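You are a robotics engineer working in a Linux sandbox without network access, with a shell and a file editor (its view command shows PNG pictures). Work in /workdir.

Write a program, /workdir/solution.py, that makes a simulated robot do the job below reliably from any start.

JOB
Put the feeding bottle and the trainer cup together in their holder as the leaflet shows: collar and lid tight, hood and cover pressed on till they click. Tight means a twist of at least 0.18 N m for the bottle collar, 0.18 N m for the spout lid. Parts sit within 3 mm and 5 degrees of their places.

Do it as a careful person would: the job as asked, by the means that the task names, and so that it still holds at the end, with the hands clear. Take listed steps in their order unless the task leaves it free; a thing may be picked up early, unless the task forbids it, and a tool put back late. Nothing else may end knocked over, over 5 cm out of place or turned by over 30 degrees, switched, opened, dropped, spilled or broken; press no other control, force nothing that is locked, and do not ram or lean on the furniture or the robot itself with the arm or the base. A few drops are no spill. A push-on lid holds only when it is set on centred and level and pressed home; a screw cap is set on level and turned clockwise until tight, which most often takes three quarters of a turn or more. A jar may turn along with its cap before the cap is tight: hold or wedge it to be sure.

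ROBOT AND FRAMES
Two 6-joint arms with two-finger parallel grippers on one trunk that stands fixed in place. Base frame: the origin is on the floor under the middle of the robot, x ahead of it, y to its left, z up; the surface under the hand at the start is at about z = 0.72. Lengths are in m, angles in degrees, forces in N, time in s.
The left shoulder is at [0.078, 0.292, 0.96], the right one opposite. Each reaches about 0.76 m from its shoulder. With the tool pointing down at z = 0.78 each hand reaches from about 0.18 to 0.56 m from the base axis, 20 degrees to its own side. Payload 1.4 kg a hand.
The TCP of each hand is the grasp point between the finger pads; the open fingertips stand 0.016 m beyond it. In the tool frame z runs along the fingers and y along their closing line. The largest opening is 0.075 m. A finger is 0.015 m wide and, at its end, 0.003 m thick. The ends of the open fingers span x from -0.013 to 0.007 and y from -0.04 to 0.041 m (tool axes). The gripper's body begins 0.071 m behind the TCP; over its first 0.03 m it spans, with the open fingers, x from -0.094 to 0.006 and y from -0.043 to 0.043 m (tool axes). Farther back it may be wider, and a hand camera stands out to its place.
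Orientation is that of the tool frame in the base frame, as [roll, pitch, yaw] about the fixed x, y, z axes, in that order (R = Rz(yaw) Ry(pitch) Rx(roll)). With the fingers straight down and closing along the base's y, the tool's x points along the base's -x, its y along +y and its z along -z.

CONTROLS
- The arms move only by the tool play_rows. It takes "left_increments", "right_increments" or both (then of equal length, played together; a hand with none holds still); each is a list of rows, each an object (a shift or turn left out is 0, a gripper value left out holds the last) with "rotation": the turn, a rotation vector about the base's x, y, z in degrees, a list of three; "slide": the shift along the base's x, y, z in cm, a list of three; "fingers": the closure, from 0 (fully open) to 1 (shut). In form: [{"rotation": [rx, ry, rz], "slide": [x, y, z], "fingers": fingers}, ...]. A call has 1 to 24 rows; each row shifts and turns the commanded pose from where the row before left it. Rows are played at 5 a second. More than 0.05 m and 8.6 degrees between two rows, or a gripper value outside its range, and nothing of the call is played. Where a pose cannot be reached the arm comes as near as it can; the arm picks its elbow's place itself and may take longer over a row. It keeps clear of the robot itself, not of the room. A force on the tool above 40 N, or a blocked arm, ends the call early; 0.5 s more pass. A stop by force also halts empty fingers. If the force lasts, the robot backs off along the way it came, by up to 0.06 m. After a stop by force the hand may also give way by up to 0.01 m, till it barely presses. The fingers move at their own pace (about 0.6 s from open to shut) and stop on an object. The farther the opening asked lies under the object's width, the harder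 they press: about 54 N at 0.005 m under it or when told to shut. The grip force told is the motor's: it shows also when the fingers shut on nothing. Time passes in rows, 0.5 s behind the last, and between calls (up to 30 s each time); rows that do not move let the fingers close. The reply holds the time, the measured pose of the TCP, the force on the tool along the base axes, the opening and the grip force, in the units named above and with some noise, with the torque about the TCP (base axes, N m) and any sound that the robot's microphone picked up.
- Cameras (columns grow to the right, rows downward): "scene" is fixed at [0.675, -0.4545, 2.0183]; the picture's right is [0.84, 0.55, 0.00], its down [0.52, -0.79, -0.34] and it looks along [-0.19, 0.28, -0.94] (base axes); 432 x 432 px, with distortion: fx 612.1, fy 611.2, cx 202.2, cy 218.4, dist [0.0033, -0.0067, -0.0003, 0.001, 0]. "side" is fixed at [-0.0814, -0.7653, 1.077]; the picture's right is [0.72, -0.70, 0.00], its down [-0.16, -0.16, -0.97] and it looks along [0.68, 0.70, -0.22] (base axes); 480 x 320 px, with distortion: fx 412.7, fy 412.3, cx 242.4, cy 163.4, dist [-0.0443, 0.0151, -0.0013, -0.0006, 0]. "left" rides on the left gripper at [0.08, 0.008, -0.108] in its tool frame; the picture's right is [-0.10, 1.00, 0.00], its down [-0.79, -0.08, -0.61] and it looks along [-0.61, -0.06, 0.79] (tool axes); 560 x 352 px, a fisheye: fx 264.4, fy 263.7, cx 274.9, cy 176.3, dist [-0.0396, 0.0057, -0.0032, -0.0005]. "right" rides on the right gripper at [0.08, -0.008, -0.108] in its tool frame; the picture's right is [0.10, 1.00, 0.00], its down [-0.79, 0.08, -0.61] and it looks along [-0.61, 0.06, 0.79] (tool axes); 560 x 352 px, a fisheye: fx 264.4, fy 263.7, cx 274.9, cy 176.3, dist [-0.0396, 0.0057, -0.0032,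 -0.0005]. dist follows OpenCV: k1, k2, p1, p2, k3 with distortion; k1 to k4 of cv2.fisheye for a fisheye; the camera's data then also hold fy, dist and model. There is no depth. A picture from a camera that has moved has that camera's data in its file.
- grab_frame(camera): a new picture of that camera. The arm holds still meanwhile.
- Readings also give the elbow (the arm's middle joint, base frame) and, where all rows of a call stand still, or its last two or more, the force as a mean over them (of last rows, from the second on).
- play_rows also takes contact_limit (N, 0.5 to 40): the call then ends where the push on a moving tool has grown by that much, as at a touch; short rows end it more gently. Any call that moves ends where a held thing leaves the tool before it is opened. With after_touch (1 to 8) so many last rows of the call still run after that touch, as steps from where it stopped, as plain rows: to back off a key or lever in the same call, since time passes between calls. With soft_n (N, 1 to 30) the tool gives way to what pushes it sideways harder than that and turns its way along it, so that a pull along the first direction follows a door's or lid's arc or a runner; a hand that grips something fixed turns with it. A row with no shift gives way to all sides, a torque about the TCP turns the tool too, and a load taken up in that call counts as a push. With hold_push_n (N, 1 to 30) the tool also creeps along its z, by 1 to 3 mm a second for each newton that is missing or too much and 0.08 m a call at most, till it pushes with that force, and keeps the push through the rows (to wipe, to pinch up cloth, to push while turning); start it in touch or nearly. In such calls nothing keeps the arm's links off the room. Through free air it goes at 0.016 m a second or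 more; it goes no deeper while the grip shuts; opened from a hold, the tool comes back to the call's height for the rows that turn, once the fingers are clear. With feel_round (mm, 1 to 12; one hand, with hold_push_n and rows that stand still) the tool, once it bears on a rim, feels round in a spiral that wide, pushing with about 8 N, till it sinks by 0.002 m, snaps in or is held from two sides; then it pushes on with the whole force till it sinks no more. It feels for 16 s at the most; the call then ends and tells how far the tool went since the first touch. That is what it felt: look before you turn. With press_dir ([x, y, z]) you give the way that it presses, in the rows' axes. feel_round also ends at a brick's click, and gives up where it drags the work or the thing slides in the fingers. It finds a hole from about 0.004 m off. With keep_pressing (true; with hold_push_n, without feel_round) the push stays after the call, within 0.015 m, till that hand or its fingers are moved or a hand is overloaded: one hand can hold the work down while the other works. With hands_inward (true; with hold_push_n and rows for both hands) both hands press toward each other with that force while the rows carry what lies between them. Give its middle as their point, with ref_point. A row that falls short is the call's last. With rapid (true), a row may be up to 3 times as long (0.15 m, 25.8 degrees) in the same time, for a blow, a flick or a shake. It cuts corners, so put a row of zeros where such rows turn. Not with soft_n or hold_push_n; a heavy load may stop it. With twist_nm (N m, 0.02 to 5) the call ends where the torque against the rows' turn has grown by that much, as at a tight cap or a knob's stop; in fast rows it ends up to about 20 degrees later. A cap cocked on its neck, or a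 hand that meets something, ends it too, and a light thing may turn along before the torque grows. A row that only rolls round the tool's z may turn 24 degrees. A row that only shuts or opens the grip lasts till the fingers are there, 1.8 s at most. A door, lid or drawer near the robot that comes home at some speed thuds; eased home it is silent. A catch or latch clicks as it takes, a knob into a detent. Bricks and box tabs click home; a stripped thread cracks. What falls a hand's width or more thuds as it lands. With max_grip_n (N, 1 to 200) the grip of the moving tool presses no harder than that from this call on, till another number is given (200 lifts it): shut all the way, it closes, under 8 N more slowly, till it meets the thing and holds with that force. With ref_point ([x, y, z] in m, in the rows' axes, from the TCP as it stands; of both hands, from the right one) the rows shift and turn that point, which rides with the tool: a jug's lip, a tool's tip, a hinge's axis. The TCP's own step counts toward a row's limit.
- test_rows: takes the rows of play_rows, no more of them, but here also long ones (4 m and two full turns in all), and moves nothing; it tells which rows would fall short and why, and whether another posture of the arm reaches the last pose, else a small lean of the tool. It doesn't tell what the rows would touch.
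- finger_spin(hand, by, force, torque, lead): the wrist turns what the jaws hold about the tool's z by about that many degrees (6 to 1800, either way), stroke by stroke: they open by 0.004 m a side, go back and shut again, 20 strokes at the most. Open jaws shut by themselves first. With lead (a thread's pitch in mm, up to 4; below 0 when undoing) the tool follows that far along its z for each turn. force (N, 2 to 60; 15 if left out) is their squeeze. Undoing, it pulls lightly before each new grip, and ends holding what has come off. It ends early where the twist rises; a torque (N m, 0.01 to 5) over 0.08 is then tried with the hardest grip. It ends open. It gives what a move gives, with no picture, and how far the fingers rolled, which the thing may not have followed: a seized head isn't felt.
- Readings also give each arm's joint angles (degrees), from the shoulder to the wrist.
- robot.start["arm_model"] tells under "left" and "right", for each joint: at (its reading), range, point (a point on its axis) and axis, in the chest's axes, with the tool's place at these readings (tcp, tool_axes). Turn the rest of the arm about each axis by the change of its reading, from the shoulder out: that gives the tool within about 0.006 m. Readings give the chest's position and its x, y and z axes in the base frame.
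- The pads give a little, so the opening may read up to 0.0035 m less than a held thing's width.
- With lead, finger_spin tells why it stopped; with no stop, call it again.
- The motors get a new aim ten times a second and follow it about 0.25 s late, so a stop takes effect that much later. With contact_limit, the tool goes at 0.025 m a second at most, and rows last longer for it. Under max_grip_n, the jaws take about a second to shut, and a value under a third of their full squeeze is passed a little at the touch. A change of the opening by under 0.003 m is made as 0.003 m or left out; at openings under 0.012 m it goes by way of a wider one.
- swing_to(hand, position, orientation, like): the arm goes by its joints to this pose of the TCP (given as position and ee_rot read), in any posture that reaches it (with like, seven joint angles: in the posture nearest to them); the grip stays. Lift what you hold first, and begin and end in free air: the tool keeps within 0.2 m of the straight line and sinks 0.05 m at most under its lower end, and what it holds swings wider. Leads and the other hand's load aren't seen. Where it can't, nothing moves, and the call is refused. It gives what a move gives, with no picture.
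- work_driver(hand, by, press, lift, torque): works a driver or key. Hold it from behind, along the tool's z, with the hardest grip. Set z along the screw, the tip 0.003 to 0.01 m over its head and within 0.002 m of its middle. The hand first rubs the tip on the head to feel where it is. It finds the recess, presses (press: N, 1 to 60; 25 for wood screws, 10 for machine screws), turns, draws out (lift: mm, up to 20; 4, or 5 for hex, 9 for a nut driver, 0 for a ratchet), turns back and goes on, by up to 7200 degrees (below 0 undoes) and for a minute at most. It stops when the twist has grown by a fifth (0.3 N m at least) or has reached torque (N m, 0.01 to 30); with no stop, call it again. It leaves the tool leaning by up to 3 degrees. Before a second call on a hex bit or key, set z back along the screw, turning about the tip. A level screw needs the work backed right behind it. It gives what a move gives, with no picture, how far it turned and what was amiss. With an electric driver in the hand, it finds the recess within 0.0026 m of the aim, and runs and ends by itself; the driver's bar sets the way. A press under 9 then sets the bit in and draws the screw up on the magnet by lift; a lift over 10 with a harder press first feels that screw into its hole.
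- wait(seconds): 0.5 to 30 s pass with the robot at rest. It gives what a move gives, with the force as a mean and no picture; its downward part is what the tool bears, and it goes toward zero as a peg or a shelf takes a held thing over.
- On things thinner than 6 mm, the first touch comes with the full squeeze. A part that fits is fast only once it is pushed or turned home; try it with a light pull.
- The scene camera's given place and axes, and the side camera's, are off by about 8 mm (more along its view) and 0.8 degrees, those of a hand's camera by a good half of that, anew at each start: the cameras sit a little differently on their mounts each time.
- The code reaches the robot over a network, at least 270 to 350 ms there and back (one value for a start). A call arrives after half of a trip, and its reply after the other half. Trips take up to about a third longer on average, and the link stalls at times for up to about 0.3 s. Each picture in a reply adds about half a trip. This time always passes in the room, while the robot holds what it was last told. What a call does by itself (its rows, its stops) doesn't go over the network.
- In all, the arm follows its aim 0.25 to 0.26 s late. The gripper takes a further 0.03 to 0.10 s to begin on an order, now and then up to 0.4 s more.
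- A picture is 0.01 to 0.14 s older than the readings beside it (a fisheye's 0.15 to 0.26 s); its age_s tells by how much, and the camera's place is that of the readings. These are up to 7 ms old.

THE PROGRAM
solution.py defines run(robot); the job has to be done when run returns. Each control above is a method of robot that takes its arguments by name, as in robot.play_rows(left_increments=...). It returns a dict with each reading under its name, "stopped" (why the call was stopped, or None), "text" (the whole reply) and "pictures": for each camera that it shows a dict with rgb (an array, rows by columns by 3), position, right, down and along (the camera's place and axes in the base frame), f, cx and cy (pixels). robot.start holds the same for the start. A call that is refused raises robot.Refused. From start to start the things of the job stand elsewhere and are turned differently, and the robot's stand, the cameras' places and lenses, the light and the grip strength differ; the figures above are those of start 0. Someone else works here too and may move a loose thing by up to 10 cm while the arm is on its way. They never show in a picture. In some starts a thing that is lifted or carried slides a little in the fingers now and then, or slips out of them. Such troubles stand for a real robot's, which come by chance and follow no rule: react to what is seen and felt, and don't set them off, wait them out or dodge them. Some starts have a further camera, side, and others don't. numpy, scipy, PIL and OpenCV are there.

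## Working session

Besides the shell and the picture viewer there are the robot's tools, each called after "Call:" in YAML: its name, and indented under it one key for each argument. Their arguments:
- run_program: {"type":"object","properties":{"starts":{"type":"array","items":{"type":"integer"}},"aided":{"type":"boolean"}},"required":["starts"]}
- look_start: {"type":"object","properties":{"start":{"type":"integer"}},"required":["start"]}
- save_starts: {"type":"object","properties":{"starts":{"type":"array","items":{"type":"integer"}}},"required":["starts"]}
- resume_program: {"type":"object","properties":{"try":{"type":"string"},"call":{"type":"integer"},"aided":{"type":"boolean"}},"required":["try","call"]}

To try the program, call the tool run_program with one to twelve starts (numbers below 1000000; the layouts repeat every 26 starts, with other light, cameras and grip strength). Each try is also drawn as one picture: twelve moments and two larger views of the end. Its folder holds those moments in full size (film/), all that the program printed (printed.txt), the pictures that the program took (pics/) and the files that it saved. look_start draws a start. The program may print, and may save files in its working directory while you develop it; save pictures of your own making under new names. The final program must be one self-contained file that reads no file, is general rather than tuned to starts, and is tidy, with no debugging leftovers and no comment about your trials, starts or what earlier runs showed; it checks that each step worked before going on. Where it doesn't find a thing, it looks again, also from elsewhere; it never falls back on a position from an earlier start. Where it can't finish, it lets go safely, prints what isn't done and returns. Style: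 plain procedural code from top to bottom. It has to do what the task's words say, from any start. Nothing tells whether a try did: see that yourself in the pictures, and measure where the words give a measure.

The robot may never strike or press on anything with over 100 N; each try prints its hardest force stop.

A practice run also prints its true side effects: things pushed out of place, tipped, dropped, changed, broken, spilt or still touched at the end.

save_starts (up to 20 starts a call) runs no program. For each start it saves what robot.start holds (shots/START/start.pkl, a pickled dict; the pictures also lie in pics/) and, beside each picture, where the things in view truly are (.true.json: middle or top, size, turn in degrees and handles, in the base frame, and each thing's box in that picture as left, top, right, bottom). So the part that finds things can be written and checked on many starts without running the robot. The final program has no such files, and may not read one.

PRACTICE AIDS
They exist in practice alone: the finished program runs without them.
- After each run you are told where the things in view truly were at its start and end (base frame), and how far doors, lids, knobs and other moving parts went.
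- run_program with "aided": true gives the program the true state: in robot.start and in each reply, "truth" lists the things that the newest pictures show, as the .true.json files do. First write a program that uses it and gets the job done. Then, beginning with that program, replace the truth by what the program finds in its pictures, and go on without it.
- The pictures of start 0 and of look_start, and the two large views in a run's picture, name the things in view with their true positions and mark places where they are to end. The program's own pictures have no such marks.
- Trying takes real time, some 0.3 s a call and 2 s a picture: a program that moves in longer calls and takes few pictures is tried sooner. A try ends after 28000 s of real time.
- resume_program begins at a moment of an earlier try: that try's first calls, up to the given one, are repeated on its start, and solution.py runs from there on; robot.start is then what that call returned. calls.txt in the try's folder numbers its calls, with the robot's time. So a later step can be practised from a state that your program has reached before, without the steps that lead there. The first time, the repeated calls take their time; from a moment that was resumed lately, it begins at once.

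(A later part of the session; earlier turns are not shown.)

```bash
cd /workdir && sed -n 291,560p src/d_belief.py; cat src/c_edges.py
```

```text
def register(pic, name):
    """A rough search for the holder, or for the tray with it. Returns the change of the state that puts it there, and its score."""
    rim = np.array([(s * 0.11, y, 0, s, 0, 0) for s in (-1, 1) for y in np.linspace(-0.27, 0.27, 14)]
                   + [(x, s * 0.28, 0, 0, s, 0) for s in (-1, 1) for x in np.linspace(-0.1, 0.1, 8)])
    plate = np.array([(s * 0.037, y, 0.004, -s, 0, 0) for s in (-1, 1) for y in np.linspace(-0.08, 0.08, 7)]
                     + [(x, s * 0.09, 0.004, 0, -s, 0) for s in (-1, 1) for x in (-0.025, 0, 0.025)])
    middle, rim_weight = (HOLDER_ON_TRAY, 0.5) if name == "tray" else ((0, 0, 0), 0)
    borders = np.r_[rim, plate + np.r_[middle, 0, 0, 0]]
    points = np.r_[borders[:, :3] + 0.012 * borders[:, 3:], borders[:, :3] - 0.012 * borders[:, 3:], [np.add(middle, (0, -0.052, 0.01))]]
    features = cv2.GaussianBlur(np.dstack([np.minimum(pic["colours"].min(2), 0.8), likeness(pic["colours"], GREEN)]), (0, 0), 2.5)
    camera, seen_from, T = pose_of(pic["name"] + " camera"), pose_slope(pic["name"] + " camera"), pose_of(name)
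    slope = pose_slope(name) - seen_from
    slope[:3] -= np.cross(seen_from[3:].T, T[:3, 3] - camera[:3, 3]).T
    prior = slope @ COV @ slope.T + 1e-12 * np.eye(6)
    random = np.random.default_rng(0)
    steps = random.multivariate_normal(np.zeros(6), 1.5 * prior, 12000)
    for keep in (60, 40, 30, 20, 1):
        placed = np.einsum("sij,nj->sni", turn(steps[:, 3:]) @ T[:3, :3], points) + T[:3, 3] + steps[:, None, :3]
        uv = project(pic, apply(inverse(camera), placed))
        values = pixels_at(features, uv) * in_picture(pic, uv)[..., None]
        n = len(borders)
        both = in_picture(pic, uv[:, :n]) & in_picture(pic, uv[:, n:-1])
        contrast = np.clip((values[:, :n, 0] - values[:, n:-1, 0]) / 0.3, -0.5, 1) * both
        score = rim_weight * contrast[:, :len(rim)].mean(1) + 0.35 * contrast[:, len(rim):].mean(1) + 0.15 * values[:, -1, 1]
        best = steps[np.argsort(-score)[:keep]]
        jitter = random.multivariate_normal(np.zeros(6), prior, 2000) * random.uniform(0.02, 0.35, (2000, 1))
        steps = np.r_[best, best[random.integers(keep, size=2000)] + jitter]
    return COV @ slope.T @ np.linalg.solve(prior, best[0]), score.max()


def ground_at(points):
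    """The height of the tray or the table under these points."""
    return np.where((abs(apply(inverse(pose_of("tray")), points)[..., :2]) < (0.11, 0.28)).all(-1), TRAY_TOP, TABLE)


def rest_pose(name, lean):
    """A part as it stands or lies at the origin, tipped about the x axis by this many degrees."""
    R = turn(np.radians([lean, 0, 0]))
    surface = SURFACE[name] @ R.T
    return pose((0, -surface[:, 1].mean() * (lean > 0), -surface[:, 2].min() if lean or name == "ring" else 0), R)


def silhouette(solid, T, eye, depth):
    """Thirty points just inside the outline of a solid placed at T, followed by thirty just outside."""
    eye = apply(inverse(T), eye)
    rows = outline(solid, eye, 0.004)
    across = unit(np.cross(rows[:, :3] - eye, rows[:, 3:6]))
    across *= np.sign((across * rows[:, 6:9]).sum(1))[:, None] * depth
    rim = np.flatnonzero(~np.isfinite(ray_hits(solid, eye, unit(rows[:, :3] + across - eye))))
    chosen = rim[np.linspace(0, len(rim) - 1, 30).astype(int)]
    return apply(T, np.r_[rows[chosen, :3] - across[chosen], rows[chosen, :3] + across[chosen]])


def likely_poses(pic, name, lean):
    """Poses on a grid round the tray in which the outline and colour of a part with this lean suit the picture best."""
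    camera, solid = pose_of(pic["name"] + " camera"), SHAPES[name][0]
    xs, ys = np.arange(-0.25, 0.13, 0.004), np.arange(-0.42, 0.42, 0.004)
    places = apply(pose_of("tray"), np.stack(np.meshgrid(xs, ys, [0], indexing="ij"), -1).reshape(-1, 3))
    places[:, 2] = ground_at(places)
    if name == "ring" and not lean:
        places[np.linalg.norm(places - apply(pose_of("tray"), RING_POST), axis=1) < 0.012, 2] += RING_POST_LIFT
    rests = [pose(rotation=yaw_turn(heading)) @ rest_pose(name, lean) for heading in (range(0, 360, 12) if lean % 180 else [0])]
    to_eye = camera[:3, 3] - places
    away, bearings = np.hypot(to_eye[:, 0], to_eye[:, 1]), turn(np.arctan2(to_eye[:, 1], to_eye[:, 0])[:, None] * UP)
    neutral, score = np.ptp(solid["colour"]) < 0.1, np.zeros((len(places), len(rests)))
    features = np.dstack([likeness(pic["colours"], solid["colour"]), pic["colours"].mean(2)])
    middles = project(pic, apply(inverse(camera), places + 0.02 * UP))
    visible = in_picture(pic, middles) & (away < 0.35) & (pixels_at(maximum_filter(features[..., 0], 90), middles) > 0.5)
    for band in np.unique(np.round(away[visible] / 0.05)):
        cells = np.flatnonzero(visible & (np.round(away / 0.05) == band))
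        eye = np.array([away[cells].mean(), 0, to_eye[cells, 2].mean()])
        for column, rest in enumerate(rests):
            points = silhouette(solid, rest, eye, 0.0015 if name == "ring" else 0.0028)
            uv = project(pic, apply(inverse(camera), points @ bearings[cells].transpose(0, 2, 1) + places[cells, None]))
            inside, outside = np.split(pixels_at(features, uv), 2, axis=1)
            drop = inside - outside
            evidence = inside[..., 0] * np.clip(abs(drop[..., 1]) / 0.12, 0, 1) if neutral else drop[..., 0]
            score[cells, column] = (evidence * in_picture(pic, uv[:, :30])).mean(1)
    peak = score == maximum_filter(score.reshape(len(xs), len(ys), -1), (7, 7, 3), mode="wrap").reshape(score.shape)
    best = sorted(np.argwhere(peak & (score > 0.25)), key=lambda at: -score[tuple(at)])[:40]
    return [pose(places[cell], bearings[cell]) @ rests[column] for cell, column in best]


def handle_yaw(pic, place):
    """The direction in which the ring's handles show."""
    yaws = np.arange(-90, 90, 3)
    points = [(s * x / 1000, 0, z / 1000) for x, z in [(31, 3)] + HANDLE for s in (-1, 1)]
    uv = project(pic, apply(inverse(pose_of(pic["name"] + " camera")), np.array([apply(pose(place, yaw_turn(a)), points) for a in yaws])))
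    return yaws[gaussian_filter1d(pixels_at(likeness(pic["colours"], ORANGE), uv).mean(1), 1, mode="wrap").argmax()]


def tumbled_ring_poses(pic):
    """Poses with any lean, on or just over the ground round the tray, in which the ring covers orange pixels and its hole does not."""
    circle = np.array([(np.cos(a), np.sin(a), 0) for a in np.radians(range(15, 360, 30))])
    handles = [(s * x / 1000, 0, z / 1000) for x, z in np.r_[HANDLE, np.add(HANDLE[2:], HANDLE[1:-1]) / 2] for s in (-1, 1)]
    body = np.r_[0.026 * circle + 0.0025 * UP, handles]
    points, orange = np.r_[body, 0.012 * circle[::3]], likeness(pic["colours"], ORANGE)
    to_camera, random = inverse(pose_of(pic["name"] + " camera")), np.random.default_rng(0)
    places = apply(pose_of("tray"), random.uniform((-0.25, -0.42, 0.02), (0.13, 0.42, 0.02), (30000, 3)))
    uv = project(pic, apply(to_camera, places))
    places = places[in_picture(pic, uv) & (pixels_at(cv2.blur(orange, (61, 61)), uv) > 0.03)]
    if not len(places):
        return []
    places, turns = places[random.integers(len(places), size=40000)], Rotation.random(40000, random_state=0).as_matrix()
    for keep, blur, shift, angle in ((300, 4, 0.005, 0.2), (300, 3, 0.003, 0.12), (200, 2, 0.002, 0.08), (200, 1, 0, 0)):
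        placed = points @ turns.transpose(0, 2, 1)
        lowest = ground_at(places) + 0.003 - placed[..., 2].min(1)
        places[:, 2] = np.clip(places[:, 2], lowest, lowest + 0.006)
        uv = project(pic, apply(to_camera, placed + places[:, None]))
        values = pixels_at(cv2.GaussianBlur(orange, (0, 0), blur), uv) * in_picture(pic, uv)
        best = np.argsort(0.5 * values[:, len(body):].mean(1) - np.sqrt(values[:, :len(body)]).mean(1))[:keep].repeat(30 if shift else 1)
        places = places[best] + random.normal(0, shift, (len(best), 3))
        turns = turn(random.normal(0, angle, (len(best), 3))) @ turns[best]
    poses = []
    for place, R in zip(places, turns):
        if all(np.linalg.norm(place - T[:3, 3]) > 0.012 or R[:, 2] @ T[:3, 2] < 0.9 for T in poses):
            poses.append(pose(place, R))
    return poses[:6]


def best_fit(pics, name, starts, sigmas):
    """Matches a part to the pictures from each of these poses. Returns for each how well it fits above ground, and where it ends."""
    origin, before, known, trials = dict(MEAN), COV.copy(), set(KNOWN), []
    KNOWN.add(name)
    for T in starts:
        believe(name, T, sigmas)
        share, count = match(pics, [name])[1].get(name, (0, 0))
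        points = apply(pose_of(name), SURFACE[name])
        sunk = (ground_at(points) - points[:, 2]).max()
        trials.append((share * min(1, count / 30) - 60 * max(0, sunk - 0.002), MEAN[name]))
        MEAN.update(origin)
    COV[:] = before
    KNOWN.intersection_update(known)
    return trials


def forget(name):
    attach(name, None, np.zeros(6))
    KNOWN.discard(name)


def has_room(name, T):
    """Whether a part could rest at T without being inside the holder or another part."""
    on_holder = (abs(apply(inverse(pose_of("holder")) @ T, SURFACE[name])[:, :2]) < (0.037, 0.09)).all(1)
    middles = {other: apply(pose_of(other), SURFACE[other].mean(0))[:2] for other in loose_parts()}
    return on_holder.mean() < 0.2 and all(np.linalg.norm(apply(T, SURFACE[name].mean(0))[:2] - middle) > 0.03 for middle in middles.values())


def candidates(pic, name, leans, perches=()):
    """Poses in which a part suits the picture: at rest anywhere with one of these leans, or near one of the perches.
    Each comes with its score, from which the less likely kinds of rest lose a little, and with its spread."""
    sigmas = spread(2, 3, 4, 5)
    trials = [(share - 0.15, T, sigmas) for share, T in best_fit([pic], name, perches, sigmas)]
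    for lean in leans:
        sigmas = spread(4, 3, 6, 7) if lean % 180 else spread(3, 2, 3, 4) if name == "ring" else spread(3, 1, 0.5, 0)
        starts = [T for T in likely_poses(pic, name, lean) if has_room(name, T)][:8 if lean % 180 else 4]
        if name == "ring" and not lean:
            starts = [pose(T[:3, 3], yaw_turn(handle_yaw(pic, T[:3, 3]))) for T in starts]
        trials += [(share - 0.08 * (lean > 0) - 0.12 * (lean == 180), T, sigmas) for share, T in best_fit([pic], name, starts, sigmas)]
    if name == "ring" and any(leans):
        sigmas = spread(4, 4, 8, 8)
        trials += [(share - 0.12, T, sigmas) for share, T in best_fit([pic], name, tumbled_ring_poses(pic), sigmas)]
    return [trial for trial in trials if trial[0] > 0.55]


def accept(name, trials):
    """Believes the best of the candidates. True if there is one."""
    if trials:
        believe(name, *max(trials, key=lambda trial: trial[0])[1:])
        KNOWN.add(name)
    return bool(trials)


def search(pic, name, leans=(0,), perches=()):
    forget(name)
    return accept(name, candidates(pic, name, leans, perches))


# Slides (mm) and pivots (degrees) of a part in the fingers, the likely ones first. A jar may slide till it hangs by its neck.
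SLIDES = [((0,), (0, -5, 5)), ((-4, 4, 8, 13, 18, 24), (0,)), ((0, 6, 12, 18), (-22, -11, 11, 22)), ((25, 32, 39, 46), (-20, -10, 0, 10, 20))]


def follow_slide(pics, name):
    """Tries whether a held part has swung round or slid down in the fingers, and keeps what suits the pictures best."""
    down, sigmas = -pose_of(CARRIER[name])[2, :3] * (1, 0, 1), np.r_[0.0015, 0.0004, 0.0015, np.radians([0.5, 2, 0.5])]
    trials = []
    for slides, angles in SLIDES:
        starts = [pose(PADS, turn(np.radians([0, angle, 0]))) @ pose(slide / 1000 * down - PADS) @ MEAN[name] for slide in slides for angle in angles]
        for share, T in best_fit(pics, name, starts, sigmas):
            change = np.linalg.norm(step_between(MEAN[name], T) / sigmas)
            trials.append((share - 0.035 * np.sqrt(change), change, T))
        score, change, found = max(trials, key=lambda trial: trial[0])
        if score > 0.62:
            break
    if change > 1.5 and score > 0.45:
        if change > 4: print('NOTE slide', name, len(pics), '%.2f %.2f' % (trials[0][0], score), step_between(MEAN[name], found) * [1e3, 1e3, 1e3, 57, 57, 57])  # dev
        believe(name, found, sigmas)


def find_tray(pic):
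    """Places the camera of this picture by the tray and its holder. True if they are found."""
    if "tray" not in KNOWN:
        believe("tray", pose((0.48, 0, TRAY_TOP)), spread(90, 0, 0, 15))
    origin, before, known = dict(MEAN), COV.copy(), set(KNOWN)
    first, score = register(pic, "tray")
    if "tray" not in KNOWN:
        shift_belief(origin, first)
        believe("tray", MEAN["tray"], spread(20, 0, 0, 3))
        believe("holder", MEAN["tray"] @ pose(HOLDER_ON_TRAY), spread(20, 0, 0, 3))
        KNOWN.update(("tray", "holder"))
        first = 0.0
    if score > 0.35 and {"tray", "holder"} <= fit([pic], KNOWN | set(HANDS), first, 12)[0]:
        return True
    MEAN.update(origin)
    COV[:] = before
    KNOWN.intersection_update(known)
    return False


def find_holder(pics):
    """Finds the holder again if it has been moved."""
    last, before, sigmas = MEAN["holder"], COV.copy(), spread(5, 0.5, 0.1, 4)
    believe("holder", last, spread(50, 0, 0, 20))
    starts = [last] + [nudged(last, register(pic, "holder")[0][SLOT["holder"]]) for pic in pics]
    COV[:] = before
    share, found = max(best_fit(pics, "holder", starts, sigmas), key=lambda trial: trial[0] - 2 * distance(last, trial[1]))
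    if share > 0.6 and distance(last, found) > 0.005:
        print('NOTE holder', share, step_between(last, found))  # dev
        believe("holder", found, sigmas)


def loose_parts():
    return {name for name in PARTS if name in KNOWN and name not in CARRIER}


def look(*hands):
    """Takes a picture with each of these hands' cameras and learns from them. Returns the things that they confirm."""
    pics = [take_picture(hand) for hand in hands]
    held = {name for name in KNOWN if CARRIER.get(name) in HANDS}
    for name in KNOWN - held:
        doubt(name, spread(0.2 if name in PARTS else 0.02, 0.02, 0.01, 0.01))
    if "ring" in KNOWN and COV[SLOT["ring"], SLOT["ring"]][5, 5] > 0.1:
        ring, sigmas = pose_of("ring"), np.sqrt(np.diag(COV)[SLOT["ring"]])
        change = wrapped(handle_yaw(pics[0], ring[:3, 3]) - yaw_of(ring), 180)
        believe("ring", MEAN["ring"] @ pose(rotation=yaw_turn(change)), np.r_[sigmas[:5], np.radians(4)])
    confirmed, missed = fit(pics, KNOWN - held | set(hands))
    if "holder" in missed:
        find_holder(pics)
    for name in held:
        follow_slide(pics, name)
        loosen(name, 0.4, 0.8)
        confirmed |= fit(pics, [name])[0]
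    for name in sorted(missed & loose_parts()):
        last = MEAN[name]
        if level_distance(last, pose_of(hands[0] + " camera")) < 0.3 and not search(pics[0], name):
            believe(name, last, spread(2, 1, 1, 3))
            KNOWN.add(name)
    return confirmed


# ---------------------------------------------------------------- edges in pictures

def prepare(pic):
    """Adds copies of the picture with its colour cast and exposure taken out: one for colours, one for edges."""
    rgb = pic["rgb"].astype(np.float32)
    sample = rgb[::4, ::4].reshape(-1, 3)
    sample = sample[sample.mean(1) > 25]
    cast_colour = np.median(sample / sample.mean(1, keepdims=True), axis=0)
    pic["colours"] = (rgb / cast_colour * 0.88 / np.percentile(sample.mean(1), 85)).astype(np.float32)
    pic["image"] = pic["colours"] ** 1.7
    return pic


def placed_solids(things):
    """(thing's name, solid, solid's pose) for all solids of things given as {name: (solids, pose)}."""
    return [(name, solid, T @ solid["frame"]) for name, (solids, T) in things.items() for solid in solids]


def cast(solids, eye, rays):
    """Distance along each ray to each solid."""
    return np.stack([ray_hits(solid, apply(inverse(T), eye), rays @ inverse(T)[:3, :3].T) for _, solid, T in solids], 1)


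def expected_edges(pic, camera, things, wanted):
    """The edges of the wanted things that the camera should see, with the colours on both sides."""
    solids, eye = placed_solids(things), camera[:3, 3]
    parts = [np.zeros((0, 11))]
    for index, (name, solid, T) in enumerate(solids):
        if name in wanted and solid["outlined"]:
            spacing = 0.006 if name == "tray" else 3.0 * np.linalg.norm(T[:3, 3] - eye) / pic["f"]
            rows = outline(solid, apply(inverse(T), eye), spacing)
            parts.append(np.c_[apply(T, rows[:, :3]), rows[:, 3:6] @ T[:3, :3].T, rows[:, 6:9] @ T[:3, :3].T, rows[:, 9:], np.full(len(rows), index)])
    rows = np.vstack(parts)
    rows = rows[in_picture(pic, project(pic, apply(inverse(camera), rows[:, :3])))]
    points, crease, own = rows[:, :3], rows[:, 9] > 0, rows[:, 10].astype(int)
    sight, away = unit(points - eye), np.linalg.norm(points - eye, axis=1)
    across = unit(np.cross(sight, rows[:, 3:6]))
    across *= np.where((across * rows[:, 6:9]).sum(1) < 0, -1, 1)[:, None]
    colours = np.array([solid["colour"] for _, solid, _ in solids] + [BACKDROP])
    seen, sides = np.ones(len(rows), bool), []
    for offset in (-1.5, 0.0, 2.5):
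        hits = cast(solids, eye, unit(sight + offset / pic["f"] * across))
        if offset:
            sides.append(np.where(np.isfinite(hits.min(1)), hits.argmin(1), -1))
            hits[np.arange(len(rows)), own] = np.inf
        seen &= hits.min(1) > away - (0.006 if offset else 0.002)
    seen &= (colours[own] != DARK).any(1) | (colours[sides[1]] != DARK).any(1)
    contrast = colours[own] - colours[sides[1]]
    pale = (np.ptp(colours, axis=1) < 0.1) & (colours[:, 0] > 0.5)
    contrast[crease | pale[own] & pale[sides[1]]] = 0
    return dict(points=points[seen], across=across[seen], contrast=contrast[seen], colour=colours[own][seen],
                name=np.array([name for name, _, _ in solids])[own][seen], tangent=rows[seen, 3:6])


def edge_geometry(pic, camera, edges):
    """Pixel and picture normal of each edge point, and how its pixel moves along that normal with the point."""
    X = apply(inverse(camera), edges["points"])
    uv = project(pic, X)
    slope = np.stack([(project(pic, X + 1e-5 * axis) - uv) / 1e-5 for axis in camera[:3, :3]], 2)
    along = unit(np.einsum("nij,nj->ni", slope, edges["tangent"]))
    normal = np.c_[-along[:, 1], along[:, 0]]
    normal *= np.where(np.einsum("ni,nij,nj->n", normal, slope, edges["across"]) < 0, -1, 1)[:, None]
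    return uv, normal, np.einsum("ni,nij->nj", normal, slope)


def likeness(colours, colour):
    """How much each pixel looks like a thing of this colour, from 0 to 1."""
    light = colours.mean(-1)
    chroma = (colours - light[..., None]) / (light[..., None] + 0.08)
    saturation = np.linalg.norm(chroma, axis=-1)
    own = (np.array(colour) - np.mean(colour)) / (np.mean(colour) + 0.08)
    if np.ptp(colour) < 0.1:
        return np.clip((0.25 - saturation) / 0.1, 0, 1) * np.clip((light - 0.35) / 0.15, 0, 1)
    hue = np.clip((chroma @ unit(own) / (saturation + 1e-6) - 0.88) / 0.08, 0, 1)
    return (hue * np.clip(saturation / np.linalg.norm(own) * 3 - 0.75, 0, 1)).astype(np.float32)


def colour_ends(pic, line, colours):
    """How clearly each thing's own colour ends at each point of its line, be it in light or in shadow."""
    ends = np.zeros(line.shape[:2])
    for colour in np.unique(colours[np.ptp(colours, axis=1) > 0.1], axis=0):
        rows = (colours == colour).all(1)
        own = likeness(pixels_at(pic["colours"], line[rows]), colour)
        ends[rows, 5:-5] = np.clip(own[:, :-10] - own[:, 10:], 0, 1)
    return ends


def find_edges(pic, uv, normal, edges, reach):
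    """For each expected edge: the offset (pixels along its normal) of the best match in the picture, its strength,
    and whether the thing's colour ends where it is expected to."""
    most = np.ceil(np.max(reach)) + 3.5
    s = np.arange(-most, most + 0.1, 0.5)
    line = uv[:, None] + s[:, None] * normal[:, None]
    side = np.c_[-normal[:, 1], normal[:, 0]][:, None]
    profile = sum(pixels_at(pic["image"], line + k * side) for k in (-1, 0, 1)) / 3
    fall = -2 * gaussian_filter1d(profile, 1.4, axis=1, order=1, mode="nearest")
    contrast, ends = edges["contrast"], colour_ends(pic, line, edges["colour"])
    known = np.linalg.norm(contrast, axis=1) > 0.12
    wanted = contrast - 0.6 * contrast.mean(1, keepdims=True)
    score = np.where(known[:, None], np.einsum("nsc,nc->ns", fall, unit(wanted)), abs(fall.sum(2)) / np.sqrt(3))
    score = np.maximum(score, np.linalg.norm(fall, axis=2) * np.clip(2 * ends - 0.4, 0, 1))
    score *= np.where(known & (ends.max(1) > 0.6), 0.3 + 0.7 * np.clip(2 * ends, 0, 1).T, 1).T
    peak = np.zeros_like(score, bool)
    peak[:, 1:-1] = (score[:, 1:-1] > score[:, :-2]) & (score[:, 1:-1] >= score[:, 2:])
    reach = np.broadcast_to(reach, len(uv))[:, None]
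    rank = np.where(peak & (abs(s) <= reach + 0.5) & in_picture(pic, line, 1), score * np.exp(-0.7 * (s / reach) ** 2), 0)
    best = np.clip(rank.argmax(1), 1, len(s) - 2)
    a, b, c = (score[np.arange(len(uv)), best + k] for k in (-1, 0, 1))
    strength = b / np.sqrt(profile[np.arange(len(uv)), best].mean(1) + 0.05)
    offset = s[best] + 0.25 * np.clip((c - a) / (2 * b - a - c + 1e-9), -1, 1)
    return offset, np.where(rank.max(1, initial=0) > 0, strength, 0), ends[:, len(s) // 2] > 0.5
```

```bash
cd /workdir && cp solution.py tmp/final_v3.py && rm -rf tmp/src_v3 && cp -r src tmp/src_v3
```

```text
(no output)
```

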